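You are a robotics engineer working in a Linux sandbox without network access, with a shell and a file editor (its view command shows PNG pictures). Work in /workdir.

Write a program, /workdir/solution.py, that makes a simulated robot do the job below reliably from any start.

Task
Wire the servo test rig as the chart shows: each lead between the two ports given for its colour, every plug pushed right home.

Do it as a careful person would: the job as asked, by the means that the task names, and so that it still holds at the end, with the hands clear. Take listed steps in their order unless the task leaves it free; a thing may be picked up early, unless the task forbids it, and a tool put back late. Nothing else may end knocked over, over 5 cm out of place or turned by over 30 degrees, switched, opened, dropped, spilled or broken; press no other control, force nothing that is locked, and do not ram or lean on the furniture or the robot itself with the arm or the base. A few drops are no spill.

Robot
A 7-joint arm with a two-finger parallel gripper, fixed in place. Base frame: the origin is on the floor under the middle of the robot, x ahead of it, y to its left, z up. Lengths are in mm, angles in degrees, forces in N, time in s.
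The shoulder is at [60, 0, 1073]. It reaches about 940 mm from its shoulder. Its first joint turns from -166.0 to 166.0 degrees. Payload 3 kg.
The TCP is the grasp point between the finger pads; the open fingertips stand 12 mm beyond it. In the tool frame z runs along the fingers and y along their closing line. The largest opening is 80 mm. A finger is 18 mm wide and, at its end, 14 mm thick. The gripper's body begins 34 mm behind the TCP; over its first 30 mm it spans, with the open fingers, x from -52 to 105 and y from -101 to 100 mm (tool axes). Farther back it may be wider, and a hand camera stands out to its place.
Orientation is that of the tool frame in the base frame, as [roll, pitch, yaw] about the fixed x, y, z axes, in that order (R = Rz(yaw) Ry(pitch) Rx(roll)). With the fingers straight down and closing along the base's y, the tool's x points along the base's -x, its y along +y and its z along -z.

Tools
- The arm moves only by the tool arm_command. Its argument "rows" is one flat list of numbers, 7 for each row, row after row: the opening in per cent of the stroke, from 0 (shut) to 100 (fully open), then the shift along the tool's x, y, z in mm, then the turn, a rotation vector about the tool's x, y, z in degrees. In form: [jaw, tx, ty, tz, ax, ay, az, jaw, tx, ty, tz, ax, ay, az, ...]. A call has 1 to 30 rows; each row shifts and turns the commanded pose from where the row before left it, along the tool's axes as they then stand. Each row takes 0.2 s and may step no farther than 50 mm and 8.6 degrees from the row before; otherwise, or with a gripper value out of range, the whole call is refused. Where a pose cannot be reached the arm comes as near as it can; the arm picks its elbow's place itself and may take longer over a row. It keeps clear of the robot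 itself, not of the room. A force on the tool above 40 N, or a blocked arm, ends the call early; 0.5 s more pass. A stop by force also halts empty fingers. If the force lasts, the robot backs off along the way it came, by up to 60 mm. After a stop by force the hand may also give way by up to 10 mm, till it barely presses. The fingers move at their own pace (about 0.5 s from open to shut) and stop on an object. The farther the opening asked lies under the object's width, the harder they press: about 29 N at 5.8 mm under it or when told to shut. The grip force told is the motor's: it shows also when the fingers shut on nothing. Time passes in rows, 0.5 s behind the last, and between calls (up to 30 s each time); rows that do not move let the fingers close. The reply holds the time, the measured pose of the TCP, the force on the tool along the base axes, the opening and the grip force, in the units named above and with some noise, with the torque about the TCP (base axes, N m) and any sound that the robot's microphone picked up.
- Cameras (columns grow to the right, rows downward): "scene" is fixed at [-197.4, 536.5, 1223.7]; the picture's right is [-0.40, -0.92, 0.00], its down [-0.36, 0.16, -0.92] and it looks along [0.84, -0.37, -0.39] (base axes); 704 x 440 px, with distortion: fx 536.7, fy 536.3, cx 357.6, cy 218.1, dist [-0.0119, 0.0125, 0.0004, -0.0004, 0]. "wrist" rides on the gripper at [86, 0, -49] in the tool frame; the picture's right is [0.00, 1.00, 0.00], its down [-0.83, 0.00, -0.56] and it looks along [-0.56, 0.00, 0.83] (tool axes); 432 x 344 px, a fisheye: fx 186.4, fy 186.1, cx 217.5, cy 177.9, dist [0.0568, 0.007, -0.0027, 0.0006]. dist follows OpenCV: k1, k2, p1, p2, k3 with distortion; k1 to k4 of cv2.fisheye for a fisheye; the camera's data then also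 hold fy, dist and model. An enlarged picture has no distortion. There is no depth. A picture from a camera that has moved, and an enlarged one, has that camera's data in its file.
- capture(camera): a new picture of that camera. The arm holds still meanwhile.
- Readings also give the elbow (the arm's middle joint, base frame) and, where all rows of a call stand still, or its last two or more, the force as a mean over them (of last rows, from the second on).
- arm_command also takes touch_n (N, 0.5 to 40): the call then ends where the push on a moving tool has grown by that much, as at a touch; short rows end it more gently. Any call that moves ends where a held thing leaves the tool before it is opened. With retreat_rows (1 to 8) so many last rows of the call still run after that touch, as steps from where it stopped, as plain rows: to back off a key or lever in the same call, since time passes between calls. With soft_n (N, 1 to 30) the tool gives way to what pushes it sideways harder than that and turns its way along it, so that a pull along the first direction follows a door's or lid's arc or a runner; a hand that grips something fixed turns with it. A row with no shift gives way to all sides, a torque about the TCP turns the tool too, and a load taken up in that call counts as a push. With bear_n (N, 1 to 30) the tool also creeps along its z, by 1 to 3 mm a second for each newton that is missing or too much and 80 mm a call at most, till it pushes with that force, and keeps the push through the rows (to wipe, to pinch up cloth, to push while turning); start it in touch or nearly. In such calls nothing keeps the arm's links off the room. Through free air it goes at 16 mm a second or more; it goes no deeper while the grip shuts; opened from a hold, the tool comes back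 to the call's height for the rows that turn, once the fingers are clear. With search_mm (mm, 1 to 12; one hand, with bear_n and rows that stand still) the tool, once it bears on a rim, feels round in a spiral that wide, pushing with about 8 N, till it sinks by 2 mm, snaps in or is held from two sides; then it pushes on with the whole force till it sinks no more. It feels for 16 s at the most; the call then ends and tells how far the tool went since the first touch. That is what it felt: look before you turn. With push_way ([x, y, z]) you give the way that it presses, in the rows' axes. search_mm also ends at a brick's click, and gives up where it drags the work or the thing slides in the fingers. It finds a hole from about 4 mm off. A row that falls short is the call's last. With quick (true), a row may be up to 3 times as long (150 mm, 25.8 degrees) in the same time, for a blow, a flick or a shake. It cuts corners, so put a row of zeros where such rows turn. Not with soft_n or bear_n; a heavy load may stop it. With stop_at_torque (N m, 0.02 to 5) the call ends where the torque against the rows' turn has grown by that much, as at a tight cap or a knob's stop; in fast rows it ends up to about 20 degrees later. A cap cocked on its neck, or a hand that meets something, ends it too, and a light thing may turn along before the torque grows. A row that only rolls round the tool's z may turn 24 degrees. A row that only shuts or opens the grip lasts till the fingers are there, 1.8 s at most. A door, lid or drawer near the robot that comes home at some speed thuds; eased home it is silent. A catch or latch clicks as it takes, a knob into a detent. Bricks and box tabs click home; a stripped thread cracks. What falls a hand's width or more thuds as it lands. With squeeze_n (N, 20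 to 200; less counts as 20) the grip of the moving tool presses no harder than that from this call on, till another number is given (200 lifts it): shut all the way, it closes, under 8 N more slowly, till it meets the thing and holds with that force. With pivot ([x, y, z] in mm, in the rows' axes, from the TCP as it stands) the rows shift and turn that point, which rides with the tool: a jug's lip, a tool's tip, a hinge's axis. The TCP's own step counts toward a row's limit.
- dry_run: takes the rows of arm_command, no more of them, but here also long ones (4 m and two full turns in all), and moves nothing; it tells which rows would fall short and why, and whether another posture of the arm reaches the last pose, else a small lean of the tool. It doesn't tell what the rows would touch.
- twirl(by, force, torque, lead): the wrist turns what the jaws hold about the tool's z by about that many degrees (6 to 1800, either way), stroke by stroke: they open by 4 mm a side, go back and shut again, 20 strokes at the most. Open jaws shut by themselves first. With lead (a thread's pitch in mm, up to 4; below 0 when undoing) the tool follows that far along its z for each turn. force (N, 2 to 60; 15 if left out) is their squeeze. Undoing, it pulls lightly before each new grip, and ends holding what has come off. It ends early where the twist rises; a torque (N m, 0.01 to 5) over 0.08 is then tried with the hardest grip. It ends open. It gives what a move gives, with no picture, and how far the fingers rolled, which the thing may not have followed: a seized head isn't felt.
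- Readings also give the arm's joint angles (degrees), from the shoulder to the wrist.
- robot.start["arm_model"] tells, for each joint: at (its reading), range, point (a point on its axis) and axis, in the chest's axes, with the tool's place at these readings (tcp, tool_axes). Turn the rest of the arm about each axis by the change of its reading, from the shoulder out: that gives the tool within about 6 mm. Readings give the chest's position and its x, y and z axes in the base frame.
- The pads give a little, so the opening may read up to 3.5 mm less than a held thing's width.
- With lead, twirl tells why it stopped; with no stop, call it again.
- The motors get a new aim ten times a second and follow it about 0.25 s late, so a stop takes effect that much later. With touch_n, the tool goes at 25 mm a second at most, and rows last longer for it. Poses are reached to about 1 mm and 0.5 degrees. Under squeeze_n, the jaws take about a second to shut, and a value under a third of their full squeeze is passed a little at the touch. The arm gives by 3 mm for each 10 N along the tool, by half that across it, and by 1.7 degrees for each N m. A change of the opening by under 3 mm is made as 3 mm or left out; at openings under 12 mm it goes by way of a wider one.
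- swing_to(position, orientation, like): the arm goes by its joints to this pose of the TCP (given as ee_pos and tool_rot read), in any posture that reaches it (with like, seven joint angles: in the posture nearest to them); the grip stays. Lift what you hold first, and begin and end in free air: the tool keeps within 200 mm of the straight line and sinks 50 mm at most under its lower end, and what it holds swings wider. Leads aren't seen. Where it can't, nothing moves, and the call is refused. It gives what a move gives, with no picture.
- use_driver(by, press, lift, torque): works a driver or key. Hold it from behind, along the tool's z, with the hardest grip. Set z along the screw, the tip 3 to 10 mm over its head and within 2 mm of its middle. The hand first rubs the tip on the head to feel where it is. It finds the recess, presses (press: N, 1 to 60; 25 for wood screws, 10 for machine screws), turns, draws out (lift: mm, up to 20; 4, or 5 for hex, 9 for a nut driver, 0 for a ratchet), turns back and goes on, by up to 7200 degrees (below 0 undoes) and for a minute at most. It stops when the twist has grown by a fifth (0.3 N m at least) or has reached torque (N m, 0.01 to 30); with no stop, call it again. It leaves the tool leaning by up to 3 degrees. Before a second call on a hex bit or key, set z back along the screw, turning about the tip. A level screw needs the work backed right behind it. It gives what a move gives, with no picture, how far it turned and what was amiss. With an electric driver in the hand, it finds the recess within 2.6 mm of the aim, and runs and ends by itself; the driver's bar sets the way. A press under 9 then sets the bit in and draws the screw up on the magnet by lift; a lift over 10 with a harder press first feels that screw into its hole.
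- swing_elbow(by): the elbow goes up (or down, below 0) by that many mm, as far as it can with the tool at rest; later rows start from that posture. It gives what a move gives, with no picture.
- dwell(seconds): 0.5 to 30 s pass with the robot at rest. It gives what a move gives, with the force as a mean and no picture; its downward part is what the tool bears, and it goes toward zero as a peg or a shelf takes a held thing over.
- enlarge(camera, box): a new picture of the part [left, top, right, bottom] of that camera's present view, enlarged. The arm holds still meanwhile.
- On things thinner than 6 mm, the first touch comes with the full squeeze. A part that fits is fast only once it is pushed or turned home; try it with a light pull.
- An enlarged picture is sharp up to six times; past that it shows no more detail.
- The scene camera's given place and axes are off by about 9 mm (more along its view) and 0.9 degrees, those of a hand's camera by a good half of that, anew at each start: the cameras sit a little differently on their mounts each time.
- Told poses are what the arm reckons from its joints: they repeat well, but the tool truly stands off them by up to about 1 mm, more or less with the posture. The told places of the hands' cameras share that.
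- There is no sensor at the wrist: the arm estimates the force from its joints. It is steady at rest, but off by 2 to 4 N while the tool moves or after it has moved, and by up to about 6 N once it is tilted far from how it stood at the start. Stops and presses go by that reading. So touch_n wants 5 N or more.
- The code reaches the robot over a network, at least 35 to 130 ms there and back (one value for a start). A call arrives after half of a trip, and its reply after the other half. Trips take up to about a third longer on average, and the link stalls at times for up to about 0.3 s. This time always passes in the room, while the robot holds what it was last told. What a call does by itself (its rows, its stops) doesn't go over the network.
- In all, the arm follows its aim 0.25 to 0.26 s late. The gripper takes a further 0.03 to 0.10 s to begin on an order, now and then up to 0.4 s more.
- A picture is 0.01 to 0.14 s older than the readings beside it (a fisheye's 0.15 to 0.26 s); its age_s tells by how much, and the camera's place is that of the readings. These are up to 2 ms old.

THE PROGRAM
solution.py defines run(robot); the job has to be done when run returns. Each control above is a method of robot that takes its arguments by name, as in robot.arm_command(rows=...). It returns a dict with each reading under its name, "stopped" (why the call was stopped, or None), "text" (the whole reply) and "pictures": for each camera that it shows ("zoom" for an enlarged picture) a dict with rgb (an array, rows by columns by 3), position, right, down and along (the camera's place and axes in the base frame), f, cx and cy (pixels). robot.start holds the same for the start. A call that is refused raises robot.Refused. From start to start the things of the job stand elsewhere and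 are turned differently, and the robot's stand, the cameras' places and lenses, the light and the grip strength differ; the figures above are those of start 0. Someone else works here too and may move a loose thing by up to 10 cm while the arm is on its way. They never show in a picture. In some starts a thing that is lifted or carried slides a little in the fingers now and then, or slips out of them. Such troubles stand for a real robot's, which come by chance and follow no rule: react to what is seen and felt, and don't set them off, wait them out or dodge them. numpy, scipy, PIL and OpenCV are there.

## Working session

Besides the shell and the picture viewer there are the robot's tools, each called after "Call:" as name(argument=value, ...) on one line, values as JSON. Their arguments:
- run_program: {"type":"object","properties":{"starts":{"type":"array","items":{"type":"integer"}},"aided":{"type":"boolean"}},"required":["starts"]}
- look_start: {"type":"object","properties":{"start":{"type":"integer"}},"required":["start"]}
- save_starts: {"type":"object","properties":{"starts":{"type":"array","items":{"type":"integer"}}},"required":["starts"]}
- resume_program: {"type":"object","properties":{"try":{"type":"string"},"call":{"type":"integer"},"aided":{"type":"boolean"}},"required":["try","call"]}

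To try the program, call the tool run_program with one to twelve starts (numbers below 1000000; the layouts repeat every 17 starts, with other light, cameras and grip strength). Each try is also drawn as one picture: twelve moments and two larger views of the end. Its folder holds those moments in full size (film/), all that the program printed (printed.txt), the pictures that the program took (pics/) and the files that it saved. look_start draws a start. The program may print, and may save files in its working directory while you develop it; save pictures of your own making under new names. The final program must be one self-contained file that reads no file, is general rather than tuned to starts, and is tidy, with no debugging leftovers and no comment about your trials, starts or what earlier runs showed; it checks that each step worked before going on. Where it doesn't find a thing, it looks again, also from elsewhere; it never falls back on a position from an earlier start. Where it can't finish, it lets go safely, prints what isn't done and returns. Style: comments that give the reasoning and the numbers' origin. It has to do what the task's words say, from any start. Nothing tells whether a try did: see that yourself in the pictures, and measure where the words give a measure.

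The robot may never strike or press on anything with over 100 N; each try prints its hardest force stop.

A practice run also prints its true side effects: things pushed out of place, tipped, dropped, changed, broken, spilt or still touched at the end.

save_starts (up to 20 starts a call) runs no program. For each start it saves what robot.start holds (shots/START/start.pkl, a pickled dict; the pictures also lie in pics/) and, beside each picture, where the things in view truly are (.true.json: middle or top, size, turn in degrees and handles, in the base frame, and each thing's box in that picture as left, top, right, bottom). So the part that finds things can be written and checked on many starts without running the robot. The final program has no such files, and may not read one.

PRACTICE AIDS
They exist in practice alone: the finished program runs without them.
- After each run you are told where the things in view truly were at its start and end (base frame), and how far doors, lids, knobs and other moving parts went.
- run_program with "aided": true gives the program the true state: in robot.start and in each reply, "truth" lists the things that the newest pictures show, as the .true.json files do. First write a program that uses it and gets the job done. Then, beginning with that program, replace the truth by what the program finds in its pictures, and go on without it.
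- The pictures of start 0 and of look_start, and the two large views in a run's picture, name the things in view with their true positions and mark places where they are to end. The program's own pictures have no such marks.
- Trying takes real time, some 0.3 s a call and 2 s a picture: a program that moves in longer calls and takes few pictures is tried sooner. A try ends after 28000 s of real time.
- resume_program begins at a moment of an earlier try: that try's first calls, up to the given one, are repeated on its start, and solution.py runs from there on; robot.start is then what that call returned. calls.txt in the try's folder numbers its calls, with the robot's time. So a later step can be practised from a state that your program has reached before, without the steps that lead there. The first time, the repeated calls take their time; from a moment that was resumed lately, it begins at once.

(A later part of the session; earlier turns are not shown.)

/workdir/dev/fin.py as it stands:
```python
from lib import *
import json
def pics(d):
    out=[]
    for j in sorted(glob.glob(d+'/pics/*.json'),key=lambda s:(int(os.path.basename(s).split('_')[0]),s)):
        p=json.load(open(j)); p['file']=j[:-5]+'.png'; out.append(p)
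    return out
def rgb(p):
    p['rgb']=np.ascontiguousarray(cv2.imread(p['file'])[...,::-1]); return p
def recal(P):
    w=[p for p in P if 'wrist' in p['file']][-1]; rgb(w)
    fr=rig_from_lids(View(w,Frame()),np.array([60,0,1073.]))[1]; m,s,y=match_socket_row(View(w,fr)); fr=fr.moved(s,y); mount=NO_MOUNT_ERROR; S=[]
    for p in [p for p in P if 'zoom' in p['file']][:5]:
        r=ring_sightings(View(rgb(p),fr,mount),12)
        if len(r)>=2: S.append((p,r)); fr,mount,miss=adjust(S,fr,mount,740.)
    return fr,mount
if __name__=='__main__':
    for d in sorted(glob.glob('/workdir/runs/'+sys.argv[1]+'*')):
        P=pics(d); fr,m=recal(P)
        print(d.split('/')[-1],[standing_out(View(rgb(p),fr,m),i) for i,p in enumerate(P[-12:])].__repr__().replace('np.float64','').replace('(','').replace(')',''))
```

Call:
run_program(starts=[51015,51066,51083])

```text
start 51015: the program ran to its end; ended at 1219 s after 507 calls; force stops 0; side effects: none; picture: runs/048_start51015/film.png
truly, at the start (base frame, mm): green test lead middle [239.0, 517.0, 742.0]; green test plug middle [330.0, 614.0, 746.0], turned -53.0 degrees; green test plug middle [358.0, 578.0, 746.0], turned -53.0 degrees; red test lead middle [367.0, 356.0, 744.0]; red test plug middle [357.0, 486.0, 746.0], turned -6.0 degrees; red test plug middle [403.0, 481.0, 746.0], turned -6.0 degrees; yellow test lead middle [392.0, 325.0, 744.0]; yellow test plug middle [470.0, 435.0, 746.0], turned -43.0 degrees; yellow test plug middle [501.0, 401.0, 746.0], turned -45.0 degrees; black test lead middle [480.0, 282.0, 742.0]; black test plug middle [560.0, 385.0, 746.0], turned -48.0 degrees; black test plug middle [591.0, 351.0, 746.0], turned -48.0 degrees; white test lead middle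 [505.0, 219.0, 742.0]; white test plug middle [602.0, 310.0, 746.0], turned -57.0 degrees; white test plug middle [628.0, 271.0, 746.0], turned -57.0 degrees; blue test lead middle [594.0, 72.0, 742.0]
truly, at the end (base frame, mm): green test lead middle [585.0, 241.0, 756.0]; green test plug middle [652.0, 353.0, 783.0], turned -45.0 degrees; green test plug middle [704.0, 301.0, 783.0], turned -45.0 degrees; red test lead middle [358.0, 475.0, 766.0]; red test plug middle [401.0, 603.0, 783.0], turned -45.0 degrees; red test plug middle [464.0, 541.0, 783.0], turned -45.0 degrees; yellow test lead middle [592.0, 257.0, 756.0]; yellow test plug middle [603.0, 401.0, 783.0], turned -45.0 degrees; yellow test plug middle [755.0, 250.0, 783.0], turned -41.0 degrees; black test lead middle [400.0, 454.0, 770.0]; black test plug middle [374.0, 630.0, 783.0], turned -45.0 degrees; black test plug middle [565.0, 439.0, 783.0], turned -45.0 degrees; white test lead middle [418.0, 412.0, 766.0]; white test plug middle [491.0, 514.0, 783.0], turned -45.0 degrees; white test plug middle [541.0, 463.0, 783.0], turned 127.0 degrees; blue test lead middle [594.0, 238.0, 762.0]
                                                                                                                                                                                                                                                                                                                                                                                                                                                                                                                                                                                                                                                                                                                                                                                                                                                                                                                                                                                                                                                                                                                                                                                                                                                          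                                                                                                                                                                                                                                                                                                                                                                                                                                                                                                                                                                                                                                                                                                                                                                                                                                                                                                                                                                                                                                                                                                                                                                                                                                                                                                                                        .

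start 51066: the program ran to its end; ended at 1028 s after 440 calls; force stops 0; side effects: none; picture: runs/048_start51066/film.png
truly, at the start (base frame, mm): green test lead middle [239.0, 517.0, 742.0]; green test plug middle [330.0, 614.0, 746.0], turned -53.0 degrees; green test plug middle [358.0, 578.0, 746.0], turned -53.0 degrees; red test lead middle [367.0, 356.0, 744.0]; red test plug middle [357.0, 486.0, 746.0], turned -6.0 degrees; red test plug middle [403.0, 481.0, 746.0], turned -6.0 degrees; yellow test lead middle [392.0, 325.0, 744.0]; yellow test plug middle [470.0, 435.0, 746.0], turned -43.0 degrees; yellow test plug middle [501.0, 401.0, 746.0], turned -45.0 degrees; black test lead middle [480.0, 282.0, 742.0]; black test plug middle [560.0, 385.0, 746.0], turned -48.0 degrees; black test plug middle [591.0, 351.0, 746.0], turned -48.0 degrees; white test lead middle [505.0, 219.0, 742.0]; white test plug middle [602.0, 310.0, 746.0], turned -57.0 degrees; white test plug middle [628.0, 271.0, 746.0], turned -57.0 degrees; blue test lead middle [594.0, 72.0, 742.0]
truly, at the end (base frame, mm): green test lead middle [592.0, 233.0, 756.0]; green test plug middle [652.0, 353.0, 783.0], turned -45.0 degrees; green test plug middle [704.0, 301.0, 783.0], turned -45.0 degrees; red test lead middle [355.0, 477.0, 757.0]; red test plug middle [401.0, 603.0, 783.0], turned -45.0 degrees; red test plug middle [464.0, 540.0, 783.0], turned -45.0 degrees; yellow test lead middle [598.0, 239.0, 760.0]; yellow test plug middle [603.0, 401.0, 783.0], turned -44.0 degrees; yellow test plug middle [755.0, 250.0, 783.0], turned -45.0 degrees; black test lead middle [394.0, 461.0, 763.0]; black test plug middle [374.0, 630.0, 783.0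], turned -45.0 degrees; black test plug middle [565.0, 439.0, 783.0], turned -45.0 degrees; white test lead middle [416.0, 416.0, 757.0]; white test plug middle [491.0, 514.0, 783.0], turned -45.0 degrees; white test plug middle [541.0, 464.0, 783.0], turned -45.0 degrees; blue test lead middle [595.0, 237.0, 762.0]
                                                                                                                                                                                                                                                                                                                                                                                                                                                                                                                                                                                                                                                                                                                                                                                                                                                                                                                                                                                                                                                                                                                                                                                                                                                                                                                                                                                                                                                                                                                                                                                                                                                                                                                                                                                                                                                                                                                                                                                                                                                                                                                                                                 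                                                                                                                                                                                                                                                                                                                                                                                                                                 .

start 51083: the program ran to its end; ended at 3354 s after 1341 calls; force stops 6, the hardest at 40 N; side effects: none; picture: runs/048_start51083/film.png
truly, at the start (base frame, mm): green test lead middle [239.0, 517.0, 742.0]; green test plug middle [330.0, 614.0, 746.0], turned -53.0 degrees; green test plug middle [358.0, 578.0, 746.0], turned -53.0 degrees; red test lead middle [367.0, 356.0, 744.0]; red test plug middle [357.0, 486.0, 746.0], turned -6.0 degrees; red test plug middle [403.0, 481.0, 746.0], turned -6.0 degrees; yellow test lead middle [392.0, 325.0, 744.0]; yellow test plug middle [470.0, 435.0, 746.0], turned -43.0 degrees; yellow test plug middle [501.0, 401.0, 746.0], turned -45.0 degrees; black test lead middle [480.0, 282.0, 742.0]; black test plug middle [560.0, 385.0, 746.0], turned -48.0 degrees; black test plug middle [591.0, 351.0, 746.0], turned -48.0 degrees; white test lead middle [505.0, 219.0, 742.0]; white test plug middle [602.0, 310.0, 746.0], turned -57.0 degrees; white test plug middle [628.0, 271.0, 746.0], turned -57.0 degrees; blue test lead middle [594.0, 72.0, 742.0]
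truly, at the end (base frame, mm): green test lead middle [585.0, 240.0, 758.0]; green test plug middle [652.0, 353.0, 783.0], turned -45.0 degrees; green test plug middle [704.0, 301.0, 783.0], turned -45.0 degrees; red test lead middle [396.0, 488.0, 763.0]; red test plug middle [464.0, 541.0, 783.0], turned -155.0 degrees; red test plug middle [401.0, 603.0, 783.0], turned -45.0 degrees; yellow test lead middle [592.0, 271.0, 778.0]; yellow test plug middle [603.0, 401.0, 783.0], turned 135.0 degrees; yellow test plug middle [755.0, 250.0, 783.0], turned 135.0 degrees; black test lead middle [437.0, 503.0, 761.0]; black test plug middle [566.0, 439.0, 783.0], turned -44.0 degrees; black test plug middle [374.0, 630.0, 783.0], turned 134.0 degrees; white test lead middle [441.0, 425.0, 759.0]; white test plug middle [491.0, 514.0, 783.0], turned -45.0 degrees; white test plug middle [541.0, 464.0, 783.0], turned -145.0 degrees; blue test lead middle [588.0, 243.0, 763.0]
                                                                                                                                                                                                                                                                                                                                                                                                                                                                                                                                                                                                                                                                                                                                                                                                                                                                                                                                                                                                                                                                                                                                                                                                                                                                                                                                                                                                                                                                   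                                                                                                                                                                                                                                                                                                                                                                                                                                                                                                                                                                                                                                                                                                                                                                                                                                                                                                                                                                                                                                                                                                                               .
```

```bash
cd /workdir; for s in 51015 51066 51083; do echo == $s; grep -E "=====|shifted| s: |hoist|Not done|All six|failed|caught|layout" runs/048_start$s/printed.txt | cut -c1-110 | head -120; done
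```

```text
== 51015
[21 33s] ===== white [3, 4]
[35 74s] layout 3 [-210.  120.] [-210.  303.]
[54 137s] ===== white [4]
[92 258s] 258 s: a white plug did not enter IN +.
[102 294s] ===== white [4]
[145 377s] ===== green [8, 9]
[159 418s] layout 9 [-140. -120.] [-313. -220.]
[181 476s] ===== green [8]
[204 518s] ===== red [1, 2]
[218 559s] layout 1 [-220.  110.] [-355.  188.]
[236 607s] shifted yellow
[236 607s] ===== yellow [6, 11]
[275 708s] layout 11 [-140. -140.] [-308. -140.]
[293 762s] ===== yellow [6]
[322 808s] 808 s: a yellow plug was not lifted.
[326 821s] ===== yellow [6]
[349 873s] ===== red [2]
[377 930s] ===== black [0, 5]
[391 971s] layout 5 [-130.  290.] [-239.  261.]
[410 1026s] ===== black [0]
[435 1069s] ===== blue [7, 10]
[449 1107s] layout 10 [-170.  -40.] [-302.  -40.]
[461 1150s] ===== blue [7]
[480 1188s] ===== check
[507 1218s] All six leads are wired, and every plug is seen to be home.
== 51066
[23 36s] ===== white [3, 4]
[37 78s] layout 3 [-180. -150.] [-292. -120.]
[56 140s] ===== white [4]
[81 194s] ===== green [8, 9]
[95 236s] layout 9 [-140. -120.] [-313. -220.]
[121 301s] ===== green [8]
[145 352s] ===== red [1, 2]
[165 401s] layout 1 [-170.  140.] [-330.  232.]
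[181 445s] shifted yellow
[181 445s] ===== yellow [6, 11]
[196 506s] layout 6 [-140. -180.] [-309. -180.]
[212 554s] ===== yellow [11]
[247 624s] ===== red [2]
[258 641s] 641 s: a red plug was not lifted.
[262 653s] ===== red [2]
[289 703s] ===== black [0, 5]
[304 730s] 730 s: a black plug was not lifted.
[310 745s] ===== black [0, 5]
[324 785s] layout 0 [-170.    0.] [-278.   29.]
[343 834s] ===== black [5]
[368 880s] ===== blue [7, 10]
[382 918s] layout 10 [-150.  -60.] [-299.  -60.]
[394 960s] ===== blue [7]
[413 997s] ===== check
[440 1028s] All six leads are wired, and every plug is seen to be home.
== 51083
[23 39s] ===== white [3, 4]
[37 80s] layout 3 [-210.  120.] [-210.  303.]
[55 136s] ===== white [4]
[89 190s] ===== white [4]
[121 241s] ===== white [4]
[153 294s] ===== green [8, 9]
[169 360s] layout 8 [-150. -190.] [-318.  -93.]
[191 417s] ===== green [9]
[214 463s] ===== red [1, 2]
[229 523s] layout 1 [-130.  140.] [-313.  140.]
[246 576s] shifted yellow
[246 576s] ===== yellow [6, 11]
[262 623s] layout 11 [-200. -130.] [-344. -169.]
[282 679s] ===== yellow [6]
[303 726s] ===== red [2]
[328 773s] ===== black [0, 5]
[337 790s] 790 s: a black plug was not lifted.
[347 815s] ===== black [0, 5]
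[382 876s] 876 s: a black plug was not lifted.
[392 900s] ===== black [0, 5]
[424 963s] hoist failed [-110.4  -71.6  209.5] [ 3.4  0.7 -3.7] 10.8 stopped in row 8: the force on the tool c
[429 1000s] layout 5 [-110.  300.] [-218.  271.]
[436 1057s] 1057 s: a black plug did not enter IN -.
[448 1094s] ===== black [0, 5]
[463 1157s] layout 0 [-140.  -10.] [-254.   20.]
[482 1211s] ===== black [5]
[503 1252s] ===== blue [7, 10]
[518 1296s] layout 7 [-120. -220.] [-297. -220.]
[530 1335s] ===== blue [10]
[549 1373s] ===== check
[575 1398s] 1398 s: a white plug is to come out of METER COM again.
[582 1429s] layout 4 [-200.  120.] [-346.   36.]
[594 1467s] ===== white [3]
[648 1620s] 1620 s: a white plug is to come out of METER COM again.
[661 1660s] 1660 s: a white plug is to come out of IN + again.
[668 1691s] layout 3 [-160.  -10.] [-323.  -10.]
[688 1744s] ===== white [4]
[722 1800s] ===== white [4]
[754 1855s] ===== white [4]
[778 1889s] ===== check
[804 1916s] 1916 s: a white plug is to come out of METER COM again.
[811 1947s] layout 4 [-170.  100.] [-329.    8.]
[827 1992s] ===== white [3]
[874 2126s] ===== check
[927 2236s] 2236 s: a red plug is to come out of SUPPLY + again.
[932 2263s] hoist failed [-89.7 231.4 453.7] [ 1.7 -0.7 -5.5] 11.1 stopped in row 23: the force on the tool ch
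[934 2294s] hoist failed [-50.6 219.7 464. ] [ 0.7  0.1 -6.5] 11.1 stopped in row 21: the force on the tool ch
[942 2358s] 2358 s: a red plug did not enter METER A.
[956 2397s] ===== red [1, 2]
[968 2433s] hoist failed [-229.4  271.5  416.8] [ 1.1  0.1 -1.6] 11.4 stopped in row 19: the force on the tool
[970 2465s] hoist failed [-64.4 267.2 480.6] [-1.6 -0.9 -5.9] 11.4 stopped in row 22: the force on the tool ch
[991 2519s] ===== red [1, 2]
[1017 2558s] ===== red [1, 2]
[1039 2593s] 2593 s: a red plug was not lifted.
[1049 2614s] ===== red [1, 2]
[1063 2636s] ===== red [1, 2]
[1087 2669s] ===== check
[1167 2864s] 2864 s: a red plug is to come out of METER A again.
[1175 2904s] layout 1 [-140.  130.] [-316.  130.]
[1187 2944s] 2944 s: a black plug is to come out of IN - again.
[1195 2988s] layout 0 [-140.  -10.] [-254.   20.]
[1208 3033s] 3033 s: a white plug is to come out of METER COM again.
[1221 3074s] 3074 s: a white plug is to come out of IN + again.
[1230 3121s] layout 3 [-120.   20.] [-313.   72.]
[1248 3174s] ===== red [2]
[1271 3225s] ===== black [5]
[1294 3278s] ===== white [4]
[1314 3323s] ===== check
[1341 3354s] All six leads are wired, and every plug is seen to be home.
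```

```bash
cd /workdir; grep -v "survey\|close \[" runs/048_start51083/printed.txt | cut -c1-130 | head -75; cd dev; python3 fin.py 048
```

```text
[2 5s] match 10.832566343871507 [7.5 2.9 0. ] -0.5
[12 18s] cal 5 [573.7 447.  739.8] 44.94 [ 3.4 -2.  -4.6  0.  -0.4 -0.2 -0.3] 0.16
[15 21s] chart [4 0 0 5 5 4 1 3 2 2 3 1] set()
[16 23s] straighten [27.9, 2.7, 39.0, 127.2, -2.2, 50.6, 23.4]
[23 39s] ===== white [3, 4]
[29 48s] grasp -4 0 [ -84. -118.   14.  -12.    0.] cost 0.0   True
[32 56s] down [ 0.5 -0.1 -0.2] [-0.5 -0.4  0.6] None
[33 57s] shut 11.4 25.9 [-0.4 -0.4  0.8]
[34 61s] lifted True 11.4 [ 0.3 -0.4 -0.8]
[37 80s] layout 3 [-210.  120.] [-210.  303.]
[42 112s] entered 1.0 [-16.    0.2   0.9] [-0.4  0.1  0.5] True
[43 116s] search [ 2.2  0.9 -1.5] [-12.3  -0.    1.8] snap stopped in row 10: it sank and bears again, or is held from two sides; 
[47 120s] out 3 1.0
[55 136s] ===== white [4]
[86 187s] straighten [11.9, 8.5, 2.7, 118.5, -0.5, 52.9, -29.9]
[89 190s] ===== white [4]
[121 241s] ===== white [4]
[148 286s] straighten [24.4, -3.6, 15.0, 134.0, 1.4, 49.5, -6.5]
[153 294s] ===== green [8, 9]
[159 303s] grasp -4 0 [-61. 290.  14.  -8.   0.] cost 0.0   True
[162 310s] down [0.4 0.2 0.4] [ 0.4  0.6 -0.2] None
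[163 311s] shut 11.4 25.9 [ 0.2  0.7 -0.1]
[164 315s] lifted True 11.4 [ 1.1  1.3 -0.6]
[169 360s] layout 8 [-150. -190.] [-318.  -93.]
[174 389s] entered 9.5 [-7.5  0.6 -0.7] [-2.1  1.3 -0.5] False
[175 392s] bear [ 1.8  0.4 -1.1] [-23.3   5.1   7.9] snap None
[179 397s] out 8 1.0
[191 417s] ===== green [9]
[197 424s] grasp -4 0 [-185. -214.   14.  -38.    0.] cost 0.0  back 21 True
[200 432s] down [ 0.3 -0.   0.4] [0.3 0.4 1. ] None
[201 432s] shut 11.4 26.5 [0.4 0.4 0.9]
[202 437s] lifted True 11.4 [-0.5 -0.1  0.4]
[205 449s] entered 9.1 [-7.9  0.7 -0.7] [-2.5  1.4 -0.3] False
[206 452s] bear [ 0.9  0.2 -1. ] [-23.8   6.5   5.5] snap None
[210 456s] out 9 0.75
[214 463s] ===== red [1, 2]
[220 471s] grasp -4 0 [-131.  174.   14.   40.    0.] cost 0.0  back 4 True
[223 479s] down [-0.4  0.4 -0.1] [0.6 0.4 1.1] None
[224 480s] shut 11.4 26.7 [0.6 0.5 1. ]
[225 484s] lifted True 11.4 [-0.1  0.2  0.9]
[229 523s] layout 1 [-130.  140.] [-313.  140.]
[235 558s] entered 9.3 [-7.7  0.8  0.6] [-4.1 -1.3 -0.6] False
[236 561s] bear [ 0.3  0.9 -1. ] [-24.1  -2.8   4.9] snap None
[240 565s] out 1 0.75
[246 576s] shifted yellow
[246 576s] ===== yellow [6, 11]
[252 583s] grasp -4 0 [-255. -249.   18. -104.    5.] cost 0.8   True
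[255 594s] down [-0.1  0.1  0.6] [0.6 0.4 1.3] None
[256 594s] shut 11.4 25.3 [0.7 0.4 1.2]
[257 598s] lifted True 11.4 [-0.2  0.5  0.9]
[262 623s] layout 11 [-200. -130.] [-344. -169.]
[267 653s] entered 0.4 [-16.6  -2.7   0.2] [-0.1  0.8  0.9] True
[268 659s] search [ 3.1 -0.2 -1. ] [-11.2   1.7   2.3] snap stopped in row 10: it sank and bears again, or is held from two sides;
[272 663s] out 11 0.5
[275 669s] straighten [54.9, -3.7, -15.3, 134.1, -1.3, 49.6, -4.4]
[282 679s] ===== yellow [6]
[288 685s] grasp 2 0 [-256. -140.   14.  125.    0.] cost 0.4   True
[291 696s] down [-0.1 -0.2  0.1] [0.1 0.4 1.2] None
[292 697s] shut 11.4 26.4 [0.1 0.4 1.1]
[293 701s] lifted True 11.1 [-1.2  0.6 -0.9]
[296 716s] entered 8.7 [-8.3  0.3 -1. ] [-2.1  1.3 -2.4] False
[297 718s] bear [-0.2  0.4 -1. ] [-24.4   3.5   2.2] snap None
[301 723s] out 6 0.5
[303 726s] ===== red [2]
[309 733s] grasp -4 0 [-174.   76.   14.  -46.    0.] cost 0.0   True
[312 740s] down [0.6 0.2 0. ] [-0.4 -0.   1.9] None
[313 741s] shut 11.1 25.8 [-0.6 -0.   1.9]
[314 745s] lifted True 11.1 [ 0.  -0.7  1.1]
[317 756s] entered 9.9 [-7.1  0.8 -0.7] [-2.5  0.8 -1.4] False
[318 759s] bear [ 1.1  1.  -0.4] [-23.7  -1.1   4.2] snap None
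[322 764s] out 2 0.75
[328 773s] ===== black [0, 5]
[334 782s] grasp -4 0 [-62. -35.  15.  -3.   5.] cost 1.1   True
[337 790s] down [3.4 0.8 7. ] [ 0.7  2.3 13.6] None
[337 790s] 790 s: a black plug was not lifted.
048_start51015 [0.25, 1.0, 0.5, 1.75, 0.5, 0.25, 0.75, 0.5, 1.0, 0.75, 0.75, 0.75]
048_start51066 [0.75, 0.75, 0.25, 1.25, 0.75, 0.25, 0.5, 0.25, 1.0, 0.75, 0.5, 0.5]
048_start51083 [0.25, 0.5, 0.0, 1.0, 0.5, 0.5, 1.75, 0.5, 0.75, 0.75, 0.5, 1.0]
```

View /workdir/runs/048_start51083/film.png

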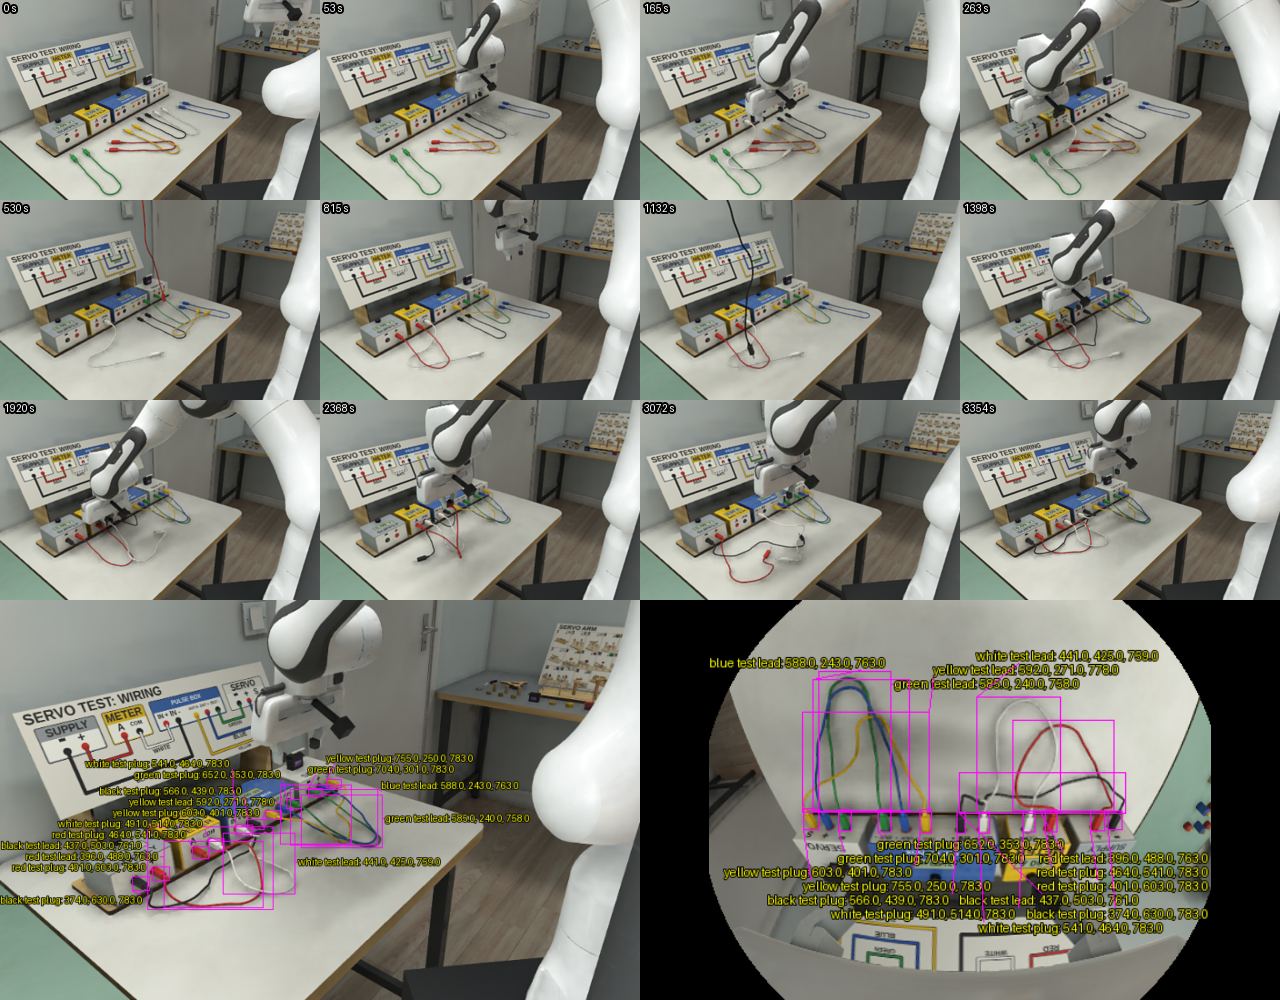

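```bash
cd /workdir && awk -F'[][ ]' '$2>=47 && $2<=150' runs/048_start51083/printed.txt | grep -v "survey \(red\|yellow\|green\|blue\|black\)" | cut -c1-330; sed -n 50,64p runs/048_start51083/calls.txt; cat dev/show.py; cat src/50_plug.py
```

```text
[47 120s] out 3 1.0
[55 136s] survey white [(array([-234.,  118.,  -90.]), 0.69), (array([-295.,   46., -137.]), 0.46), (array([-238.,   71.,   -0.]), 0.42), (array([-211.,   30.,   17.]), 0.41)]
[55 136s] ===== white [4]
[61 143s] close [('yellow', array([-276.6,   54.1,    4.8,   94.7,    0.1,   -1. ]), 0.33)]
[67 151s] close [('yellow', array([-297.1,   27.7,    6.5,  163.7,    1.8,   -1.9]), 0.33), ('white', array([-297.9,   51.6,   10.6, -154.5,   24.1,   -1.7]), 0.32)]
[73 160s] close [('white', array([-234.4,  117.1,    8. ,  -92.1,   10. ,   -1.6]), 0.38), ('white', array([-235.3,   49.9,    9.8, -169.4,   21.1,    0.2]), 0.33)]
[79 169s] close [('red', array([-260.4,   86.4,    6.3,   65.3,   -0.6,    0. ]), 0.31), ('black', array([-205.9,   53. ,    5.7, -173.6,   -0.2,   -1.4]), 0.33)]
[86 187s] straighten [11.9, 8.5, 2.7, 118.5, -0.5, 52.9, -29.9]
[89 190s] survey white [(array([-233.,  117.,  -90.]), 0.77), (array([-62.,  68., 107.]), 0.59), (array([ -62.,  -60., -107.]), 0.59), (array([-116.,  159.,  -95.]), 0.5)]
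[89 190s] ===== white [4]
[95 198s] close [('yellow', array([-272.3,   62.6,    4.7, -180.7,    0.1,   -0.2]), 0.33), ('white', array([-234.4,  113.9,   13.7,  -92.1,   14.4,   -1.9]), 0.33)]
[101 207s] close [('yellow', array([-85.4,  62.5,   6. ,   1.9,   0.6,  -0.6]), 0.84), ('yellow', array([-87.4,  17.6,   5.8,  -0.5,   0.4,   0.1]), 0.57)]
[107 215s] close [('black', array([-59.2, -82.1,   5.5,  -3.5,   0.5,  -5.5]), 0.68), ('black', array([-57.2, -35.5,   5.8,  -2. ,   0.5,   5.5]), 0.64)]
[113 223s] close [('red', array([-128.4,  176.8,    5.6,   39.4,    0.8,   -0.3]), 0.79), ('red', array([-99.1, 141.4,   6.3,  40.1,   2.2,  -0.5]), 0.72)]
[121 241s] survey white [(array([-234.,  116.,  -91.]), 0.78), (array([-293.,   43., -127.]), 0.56), (array([-116.,  161.,  128.]), 0.52), (array([-236.,   77.,  163.]), 0.51)]
[121 241s] ===== white [4]
[127 249s] close [('black', array([-271.7,   53.3,   11.9,   77.6,   -6.4,    2.9]), 0.33)]
[133 257s] close [('black', array([-255.2,   11.2,    5.1,   -8.8,   -0.6,   -1.8]), 0.3), ('white', array([-297. ,   54.1,   11.6, -158.7,   29.1,   -0.2]), 0.31)]
[139 267s] close [('red', array([-128.6,  176.6,    6. ,   39.3,    0.6,   -0.3]), 0.79), ('red', array([-99.2, 141.2,   6.3,  39.9,   1.8,  -0.9]), 0.72), ('red', array([-132.4,  106.7,    6.2, -127.9,    0.7,    0.6]), 0.31)]
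[145 275s] close [('yellow', array([-247.9,   67.2,    6.8, -192.9,    2.5,    2.9]), 0.36), ('white', array([-236.7,   50.6,    9.6, -172. ,   19.8,   -0. ]), 0.35)]
[148 286s] straighten [24.4, -3.6, 15.0, 134.0, 1.4, 49.5, -6.5]
50 127.2 s arm_command
51 127.3 s enlarge
52 131.8 s arm_command
53 131.9 s enlarge
54 135.9 s arm_command
55 136.0 s enlarge
56 139.6 s arm_command
57 139.7 s enlarge
58 141.5 s arm_command
59 141.6 s enlarge
60 143.4 s arm_command
61 143.5 s enlarge
62 147.2 s arm_command
63 147.3 s enlarge
64 149.1 s arm_command
from lib import *
r=Run(sys.argv[1]); a,b=int(sys.argv[2]),int(sys.argv[3]); ims=[];lab=[]
idx=[i for i in range(a,b) if r.log[i][0]=='enlarge']+[int(x) for x in sys.argv[5:]]
for i in sorted(idx):
    ims.append(list(r.log[i][2]['pictures'].values())[0]['rgb'][::-1,::-1]); lab.append(i)
mont(ims,'/workdir/v/a.png',int(sys.argv[4]),lab)
# ------------------------------------------------------------ seeing plugs

# A plug's pose is [x, y, z, heading, pitch, roll]: the middle of its square body
# and where its pin points. Its shape along that axis was measured in pictures.
BODY = np.array([15.0, 6.0, 6.0])        # half sizes
BODY_ROUNDING = 2.2
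PIN_TIP, PIN_LENGTH, PIN_RADIUS = 32.0, 17.0, 2.0
BOOT_END = -25.0
CABLE_RADIUS = 1.8
STIFF_END = -34.0                        # the cable leaves straight up to here
SEATED_X = -14.5                         # the body's middle once the plug is home


def seated_plug(port, out=0.0):
    return np.array([SEATED_X - out, PORT_Y[port], PORT_Z, 0, 0, 0])


def plug_axes(plugs):
    return turn("ZYX", np.asarray(plugs)[..., 3:] * [1, -1, 1])


def on_axis(plug, along):
    return plug[:3] + np.multiply.outer(along, plug_axes(plug)[:, 0])


def round_radius(x):
    """The radius of the cable, the tapered boot and the pin along the plug."""
    return np.interp(x, [BOOT_END - 0.1, BOOT_END, -BODY[0], BODY[0], PIN_TIP - 4, PIN_TIP],
                     [CABLE_RADIUS, 2.7, 4.0, PIN_RADIUS, PIN_RADIUS, 0.7])


def box_distance(points, half):
    return np.linalg.norm(np.maximum(np.abs(points) - half, 0), axis=-1)


def plug_distance(points):
    """How far points (in the plug's own axes) lie outside the plug."""
    x = points[..., 0]
    aside = np.maximum(np.hypot(points[..., 1], points[..., 2]) - round_radius(x), 0)
    return np.minimum(box_distance(points, BODY - BODY_ROUNDING) - BODY_ROUNDING,
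                      np.hypot(aside, x - np.clip(x, STIFF_END, PIN_TIP)))


def body_edges():
    """Points along the twelve edges inside the body's rounding, with each edge's
    direction and the corner it faces."""
    rows = []
    for axis, count in enumerate((9, 7, 7)):
        along = np.eye(3)[axis]
        for signs in itertools.product((-1, 1), repeat=2):
            corner = np.insert(signs, axis, 0)
            rows += [((corner + t * along) * (BODY - BODY_ROUNDING), along, corner)
                     for t in np.linspace(-1, 1, count)]
    return np.moveaxis(np.array(rows), 1, 0)


EDGE_POINTS, EDGE_ALONG, EDGE_CORNER = body_edges()
ROUND_STATIONS = np.array([-16.0, -18.0, -20.0, -22.0, -24.0, -26.0, -29.0, -32.0])


def outline(eye, top_only=False):
    """The plug's outline as seen from `eye`: points and outward normals, in the
    plug's axes. The pin is left out, because it mirrors what is around it.
    With `top_only`, the body counts by its upper face alone."""
    normals = unit(np.cross(EDGE_ALONG, eye - EDGE_POINTS))
    normals *= np.sign((normals * EDGE_CORNER * [1, 1, not top_only]).sum(1, keepdims=True))
    rim = EDGE_CORNER[:, 2] > 0 if top_only else (normals * EDGE_CORNER).min(1) >= 0
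    side = unit(np.cross([1.0, 0, 0], eye))
    sides = np.repeat([side, -side], len(ROUND_STATIONS), axis=0)
    x = np.tile(ROUND_STATIONS, 2)[:, None]
    points = np.r_[(EDGE_POINTS + BODY_ROUNDING * normals)[rim], x * [1, 0, 0] + round_radius(x) * sides]
    normals = np.r_[normals[rim], sides]
    beside = points + 0.6 * normals
    rays = beside[:, None] + np.arange(-36, 37, 2.0)[:, None] * unit(beside - eye)[:, None]
    free = (plug_distance(rays).min(1) > 0.1) | (top_only & (np.arange(len(points)) < rim.sum()))
    return points[free], normals[free]


def plastic_image(view, colour):
    """A picture that is high on one kind of plastic, scaled so that a step of 1
    is a weak but clear edge."""
    rgb = (view.rgb / view.white()).astype(np.float32)
    if colour == "white":
        # From above, white plastic is 15 to 30 per cent brighter than the table
        # round it. Blue is the channel that saturates last in the sun.
        blue = view.rgb[..., 2].astype(np.float32)
        shrink = min(view.place[2] / abs(view.axes[2, 2]) / view.focal[0], 1.0)      # to a pixel a mm
        small = cv2.resize(blue, None, fx=shrink, fy=shrink, interpolation=cv2.INTER_AREA)
        # The bare table, with its shadows: closing wipes out dark cables, and opening the plugs.
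        table = cv2.morphologyEx(cv2.morphologyEx(small, cv2.MORPH_CLOSE, disc(7)), cv2.MORPH_OPEN, disc(23))
        table = cv2.resize(cv2.GaussianBlur(table, (0, 0), 1.0), blue.shape[::-1])
        rise = np.log((blue + 12.0) / (table + 12.0)) / 0.04
        return np.where(rise > 0, rise, 0.4 * np.tanh(rise))
    if colour == "black":
        return -np.log(rgb.max(2) + 1.5 * np.ptp(rgb, axis=2) + 40) / 0.13
    hue = cv2.cvtColor(cv2.GaussianBlur(rgb, (0, 0), 0.8) / 255, cv2.COLOR_RGB2HSV)[..., 0]
    middle, spread, _ = HUES[colour]
    gate = np.clip(2.5 - 1.5 * np.abs(wrap(hue - middle)) / spread, 0, 1)
    return gate * np.ptp(rgb, axis=2) / (cv2.blur(rgb.max(2), (61, 61)) + 10) / 0.09


class Evidence:
    """What one picture says about plugs of one colour."""

    def __init__(self, view, colour):
        self.view, self.colour = view, colour
        self.image = plastic_image(view, colour).astype(np.float32)
        self.blurred = {}

    def score(self, plugs, width):
        """For each of several like poses, how well (0 to 1) its outline lies on
        edges `width` mm wide with the plastic inside."""
        axes = plug_axes(plugs)
        eye = (self.view.place - plugs[0, :3]) @ axes[0]
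        points, normals = outline(eye, top_only=self.colour == "white")
        if len(points) < 6:
            return np.zeros(len(plugs))
        scale = self.view.focal[0] / np.linalg.norm(eye)
        pixels = max(round(2 * width * scale), 2) / 2
        if pixels not in self.blurred:
            self.blurred[pixels] = cv2.GaussianBlur(self.image, (0, 0), 0.7 * pixels)
        step = normals * pixels / scale
        inside, outside = (self.view.sample(plugs[:, None, :3] + p @ axes.transpose(0, 2, 1), self.blurred[pixels])
                           for p in (points - step, points + step))
        rise = inside - outside
        return np.maximum(rise / (np.abs(rise) + 1), -0.2).mean(1)


def fit_plug(evidence, plug, spread, widths, doubt):
    """Refines a pose by the cross-entropy method, from wide edges to sharp ones.
    `spread` holds the ways it may vary, one to a row; `doubt` prices odd poses."""
    random = np.random.default_rng(0)
    mean, cov = np.zeros(len(spread)), np.eye(len(spread))
    for width in widths:
        tries = mean + random.standard_normal((40 * len(spread), len(spread))) @ np.linalg.cholesky(cov).T
        tries[0] = mean
        plugs = plug + tries @ spread
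        merit = np.mean([e.score(plugs, width) for e in evidence], axis=0) - doubt(plugs)
        best = tries[np.argsort(-merit)[:len(tries) // 8]]
        cov = 0.25 * cov + 0.75 * (best - mean).T @ (best - mean) / len(best)
        mean = best.mean(0)
    plug = plug + mean @ spread
    return plug, float(np.mean([e.score(plug[None], widths[-1]) for e in evidence]) - doubt(plug[None])[0])


def lying_doubt(plugs):
    """A loose plug mostly lies flat, and never in the table."""
    lowest = plugs[:, 2] - np.abs(plug_axes(plugs)[:, 2]) @ BODY
    return (0.03 * np.maximum(-1.5 - lowest, 0) + 0.008 * np.log1p((plugs[:, 4:] / 5) ** 2).sum(1)
            + 0.004 * np.log1p((lowest / 3) ** 2))


def off_rig(points, margin):
    return (points[..., 0] < -margin) | (np.abs(points[..., 1]) > RIG_HALF_LENGTH + margin)


def thick_spots(evidence, xs, ys, heights, most):
    """Places where all pictures show a patch of the plastic as thick as a plug's body."""
    layers = []
    for z in heights:
        grid, maps = level_grid(xs, ys, z), []
        for e in evidence:
            flat = cv2.GaussianBlur(e.view.sample(grid, e.image), (0, 0), 0.7)
            # A disc of 8 fits into the body but not the cable; one of 29 not even into two bodies.
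            thick = cv2.morphologyEx(flat, cv2.MORPH_OPEN, disc(8))
            ground = cv2.morphologyEx(thick, cv2.MORPH_OPEN, disc(29))
            maps.append((thick - ground) * e.view.shows(grid, 3))
        layers.append(cv2.GaussianBlur(np.min(maps, axis=0) * off_rig(grid, 4.0), (0, 0), 5.0))
    strength, level = np.max(layers, axis=0), np.argmax(layers, axis=0)
    peaks = np.argwhere((strength == ndimage.maximum_filter(strength, 13)) & (strength > 0.15))
    peaks = sorted(peaks, key=lambda p: -strength[tuple(p)])[:most]
    return [np.array([xs[i], ys[j], heights[level[i, j]]]) for i, j in peaks]


def plugs_at(evidence, spot):
    """The few best plug poses round a spot, with their scores."""
    stereo = len(evidence) > 1
    shifts = np.array(sorted(itertools.product(np.arange(-15, 16, 2.5), np.arange(-14, 15, 2.0), [0]),
                             key=np.linalg.norm))
    rough = []
    for heading in range(-180, 180, 12):
        plugs = np.c_[spot + shifts @ turn("z", heading).T, np.tile([heading, 0, 0], (len(shifts), 1))]
        merit = np.mean([e.score(plugs, 1.6) for e in evidence], axis=0)
        # Two plugs side by side make one spot, so each side of it gets its say.
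        for side in (shifts[:, 1] >= 0, shifts[:, 1] < 0):
            rough.append((plugs[side][merit[side].argmax()], merit[side].max()))
    rough.sort(key=lambda r: -r[1])
    starts = [r for r in rough[:3] if r[1] > 0.8 * rough[0][1]] + distinct(rough[:20])[1:2]
    spread = np.diag([2.0, 2.0, 3.0, 6.0, 7.0, 10.0])[slice(6) if stereo else [0, 1, 3]]
    widths = (1.6, 1.6, 1.6, 1.0, 1.0, 0.7, 0.7, 0.5, 0.5) if stereo else (1.6, 1.6, 1.0, 1.0)
    return [fit_plug(evidence, plug, spread, widths, lying_doubt) for plug, merit in starts if merit > 0.25]


def colour_of(view, plug):
    """The colour of the plastic where the plug's body should be."""
    inner = level_grid(np.linspace(-11, 11, 9), [-3, 0, 3], 0) @ plug_axes(plug).T + plug[:3]
    rgb, white = np.median(view.sample(inner), axis=(0, 1), keepdims=True), view.white()
    for name, mask in colour_masks(rgb, white).items():
        if mask.all():
            return name
    around = view.sample(level_grid(np.arange(-40, 41, 5), np.arange(-40, 41, 5), 0) + plug[:3])
    return "black" if rgb.mean() < 0.6 * np.median(around.mean(2)) else "white"


def find_plugs(views, colour, xs, ys, heights, most):
    """Loose plugs of one colour at the `most` likeliest spots of a part of the table:
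    (pose, score), best first."""
    evidence = [Evidence(view, colour) for view in views]
    fits = [fit for spot in thick_spots(evidence, xs, ys, heights, most) for fit in plugs_at(evidence, spot)]
    return distinct([(plug, score) for plug, score in fits
                     if off_rig(on_axis(plug, [BOOT_END, PIN_TIP]), -6.0).all()
                     and any(colour_of(view, plug) == colour for view in views)])


def distinct(fits):
    """Drops each fit that overlaps a better one."""
    kept, along = [], np.linspace(-12, 12, 7)
    for plug, score in sorted(fits, key=lambda f: -f[1]):
        if all(np.linalg.norm(on_axis(plug, along)[:, None] - on_axis(other, along), axis=2).min() > 9
               for other, _ in kept):
            kept.append((plug, score))
    return kept


def ring_shift(view, port):
    """How far from its reckoned place a socket appears, going by the part of its ring that no plug hides."""
    angles = np.radians(np.arange(165, 376, 5))
    spokes = np.c_[np.zeros(len(angles)), np.cos(angles), np.sin(angles)]
    span = np.arange(-3, 3.1, 0.15)
    shifts = level_grid(span, span, 0)[..., [2, 0, 1]].reshape(-1, 1, 3)
    blue = np.log(cv2.GaussianBlur(view.rgb[..., 2].astype(np.float32), (0, 0), 2.0) + 20)
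    inside, outside = (view.sample(PORTS[port] + shifts + (RING_RADIUS + side) * spokes, blue) for side in (-0.3, 0.3))
    return shifts[np.tanh((outside - inside) / 0.5).mean(1).argmax(), 0]


def standing_out(view, port):
    """How far the plug in a socket is from home, or None if the socket is empty.
    Table, panel and ring all lie behind it, so an edge counts whichever way it steps."""
    # Measuring from the ring cancels what error is left in the camera's place.
    home, outs = seated_plug(port)[:3] + ring_shift(view, port), np.arange(-1, 14.1, 0.25)
    image = np.log(cv2.GaussianBlur(view.rgb.astype(np.float32), (0, 0), 1.0) + 20)
    places = level_grid(-outs, np.arange(-1.5, 1.6, 0.25), 0).reshape(-1, 1, 3) + home
    best = np.zeros(len(outs))
    for roll in (0, -12, 12, -25, 25, 45):
        axes = turn("x", roll)
        points, normals = outline((view.place - home) @ axes)
        inside, outside = (view.sample(places + (points + side * normals) @ axes.T, image) for side in (-0.5, 0.5))
        step = np.abs(inside - outside).max(2)
        best = np.maximum(best, (step / (step + 0.1)).mean(1).reshape(len(outs), -1).max(1))
    standing_out.score = best.max()  # DEV
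    # An outline that is really there has an edge nearly all the way round.
    return outs[best.argmax()] if best.max() > 0.58 else None
```

```bash
cd /workdir/dev && cat lib.py | head -60; python3 show.py 048_start51083 55 62 2
```

```text
import glob,pickle,time,sys,os
sys.path.insert(0,'/workdir/dev'); from mont import mont
for _f in sorted(glob.glob('/workdir/src/*.py')): exec(compile(open(_f).read(),_f,'exec'))
np.set_printoptions(precision=1,suppress=True,linewidth=170)
def load(d):
    log=pickle.load(open(d+'/log.pkl','rb')); o,y,m=pickle.load(open(d+'/cal.pkl','rb')); fr=Frame(o,y); out=[]
    for i,(n,kw,r) in enumerate(log):
        if n in('enlarge','capture'):
            v=View(list(r['pictures'].values())[0],fr,m if kw['camera']=='wrist' else NO_MOUNT_ERROR); v.i=i; v.cam=kw['camera']
            v.truth=[(t['name'].split()[0],fr.inward(t['centre']),wrap(t['yaw']+90-fr.yaw),t['tilt']) for t in r.get('truth',[]) if 'plug' in t['name']]
            v.state=st; out.append(v)
        elif 'ee_pos' in r: st=r
    return fr,m,out
def note(*a,**k): pass
class Run:
    def __init__(s,d):
        d=d if d.startswith('/') else '/workdir/runs/'+d
        s.d=d; s.name=d.split('/')[-1].replace('_start','/'); s.log=pickle.load(open(d+'/log.pkl','rb')); s.notes=pickle.load(open(d+'/notes.pkl','rb'))
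        c=[k for i,n,k in s.notes if n=='cal'][0]; s.frame=Frame(c['origin'],c['yaw']); s.mount=c['mount']
    def view(s,i):
        n,kw,r=s.log[i]; fr=s.frame
        v=View(list(r['pictures'].values())[0],fr,s.mount if kw['camera']=='wrist' else NO_MOUNT_ERROR)
        v.truth=[(t['name'].split()[0],fr.inward(t['centre'])-3.5*direction(t['yaw']+90-fr.yaw),wrap(t['yaw']+90-fr.yaw),t['tilt']) for t in r.get('truth',[]) if 'plug' in t['name']]
        return v
    def views_before(s,i,n):
        return [s.view(j) for j in [j for j in range(i+1) if s.log[j][0]=='enlarge'][-n:]]
    def of(s,kind): return [(i,k) for i,n,k in s.notes if n==kind]
    def arm(s):
        class R: start=s.log[0][2]
        a=Arm(R); a.frame=s.frame; a.mount=s.mount; return a
def runs(pat): return (Run(d) for p in pat.split(',') for d in sorted(glob.glob('/workdir/runs/'+p+('' if 'start' in p else '_*'))) if os.path.exists(d+'/notes.pkl'))
def draw(v,p,top=False,im=None,col=(255,0,255)):
    if im is None: im=np.ascontiguousarray(v.rgb[...,::-1])
    ax=plug_axes(p)
    pts,_=outline((v.place-p[:3])@ax,top)
    for u in v.project(np.r_[p[:3]+pts@ax.T,on_axis(p,[PIN_TIP])]): cv2.circle(im,tuple(np.round(u).astype(int).tolist()),1,col,-1)
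    return im
def half(im,f=.5): return cv2.resize(im,None,fx=f,fy=f,interpolation=cv2.INTER_AREA)
```

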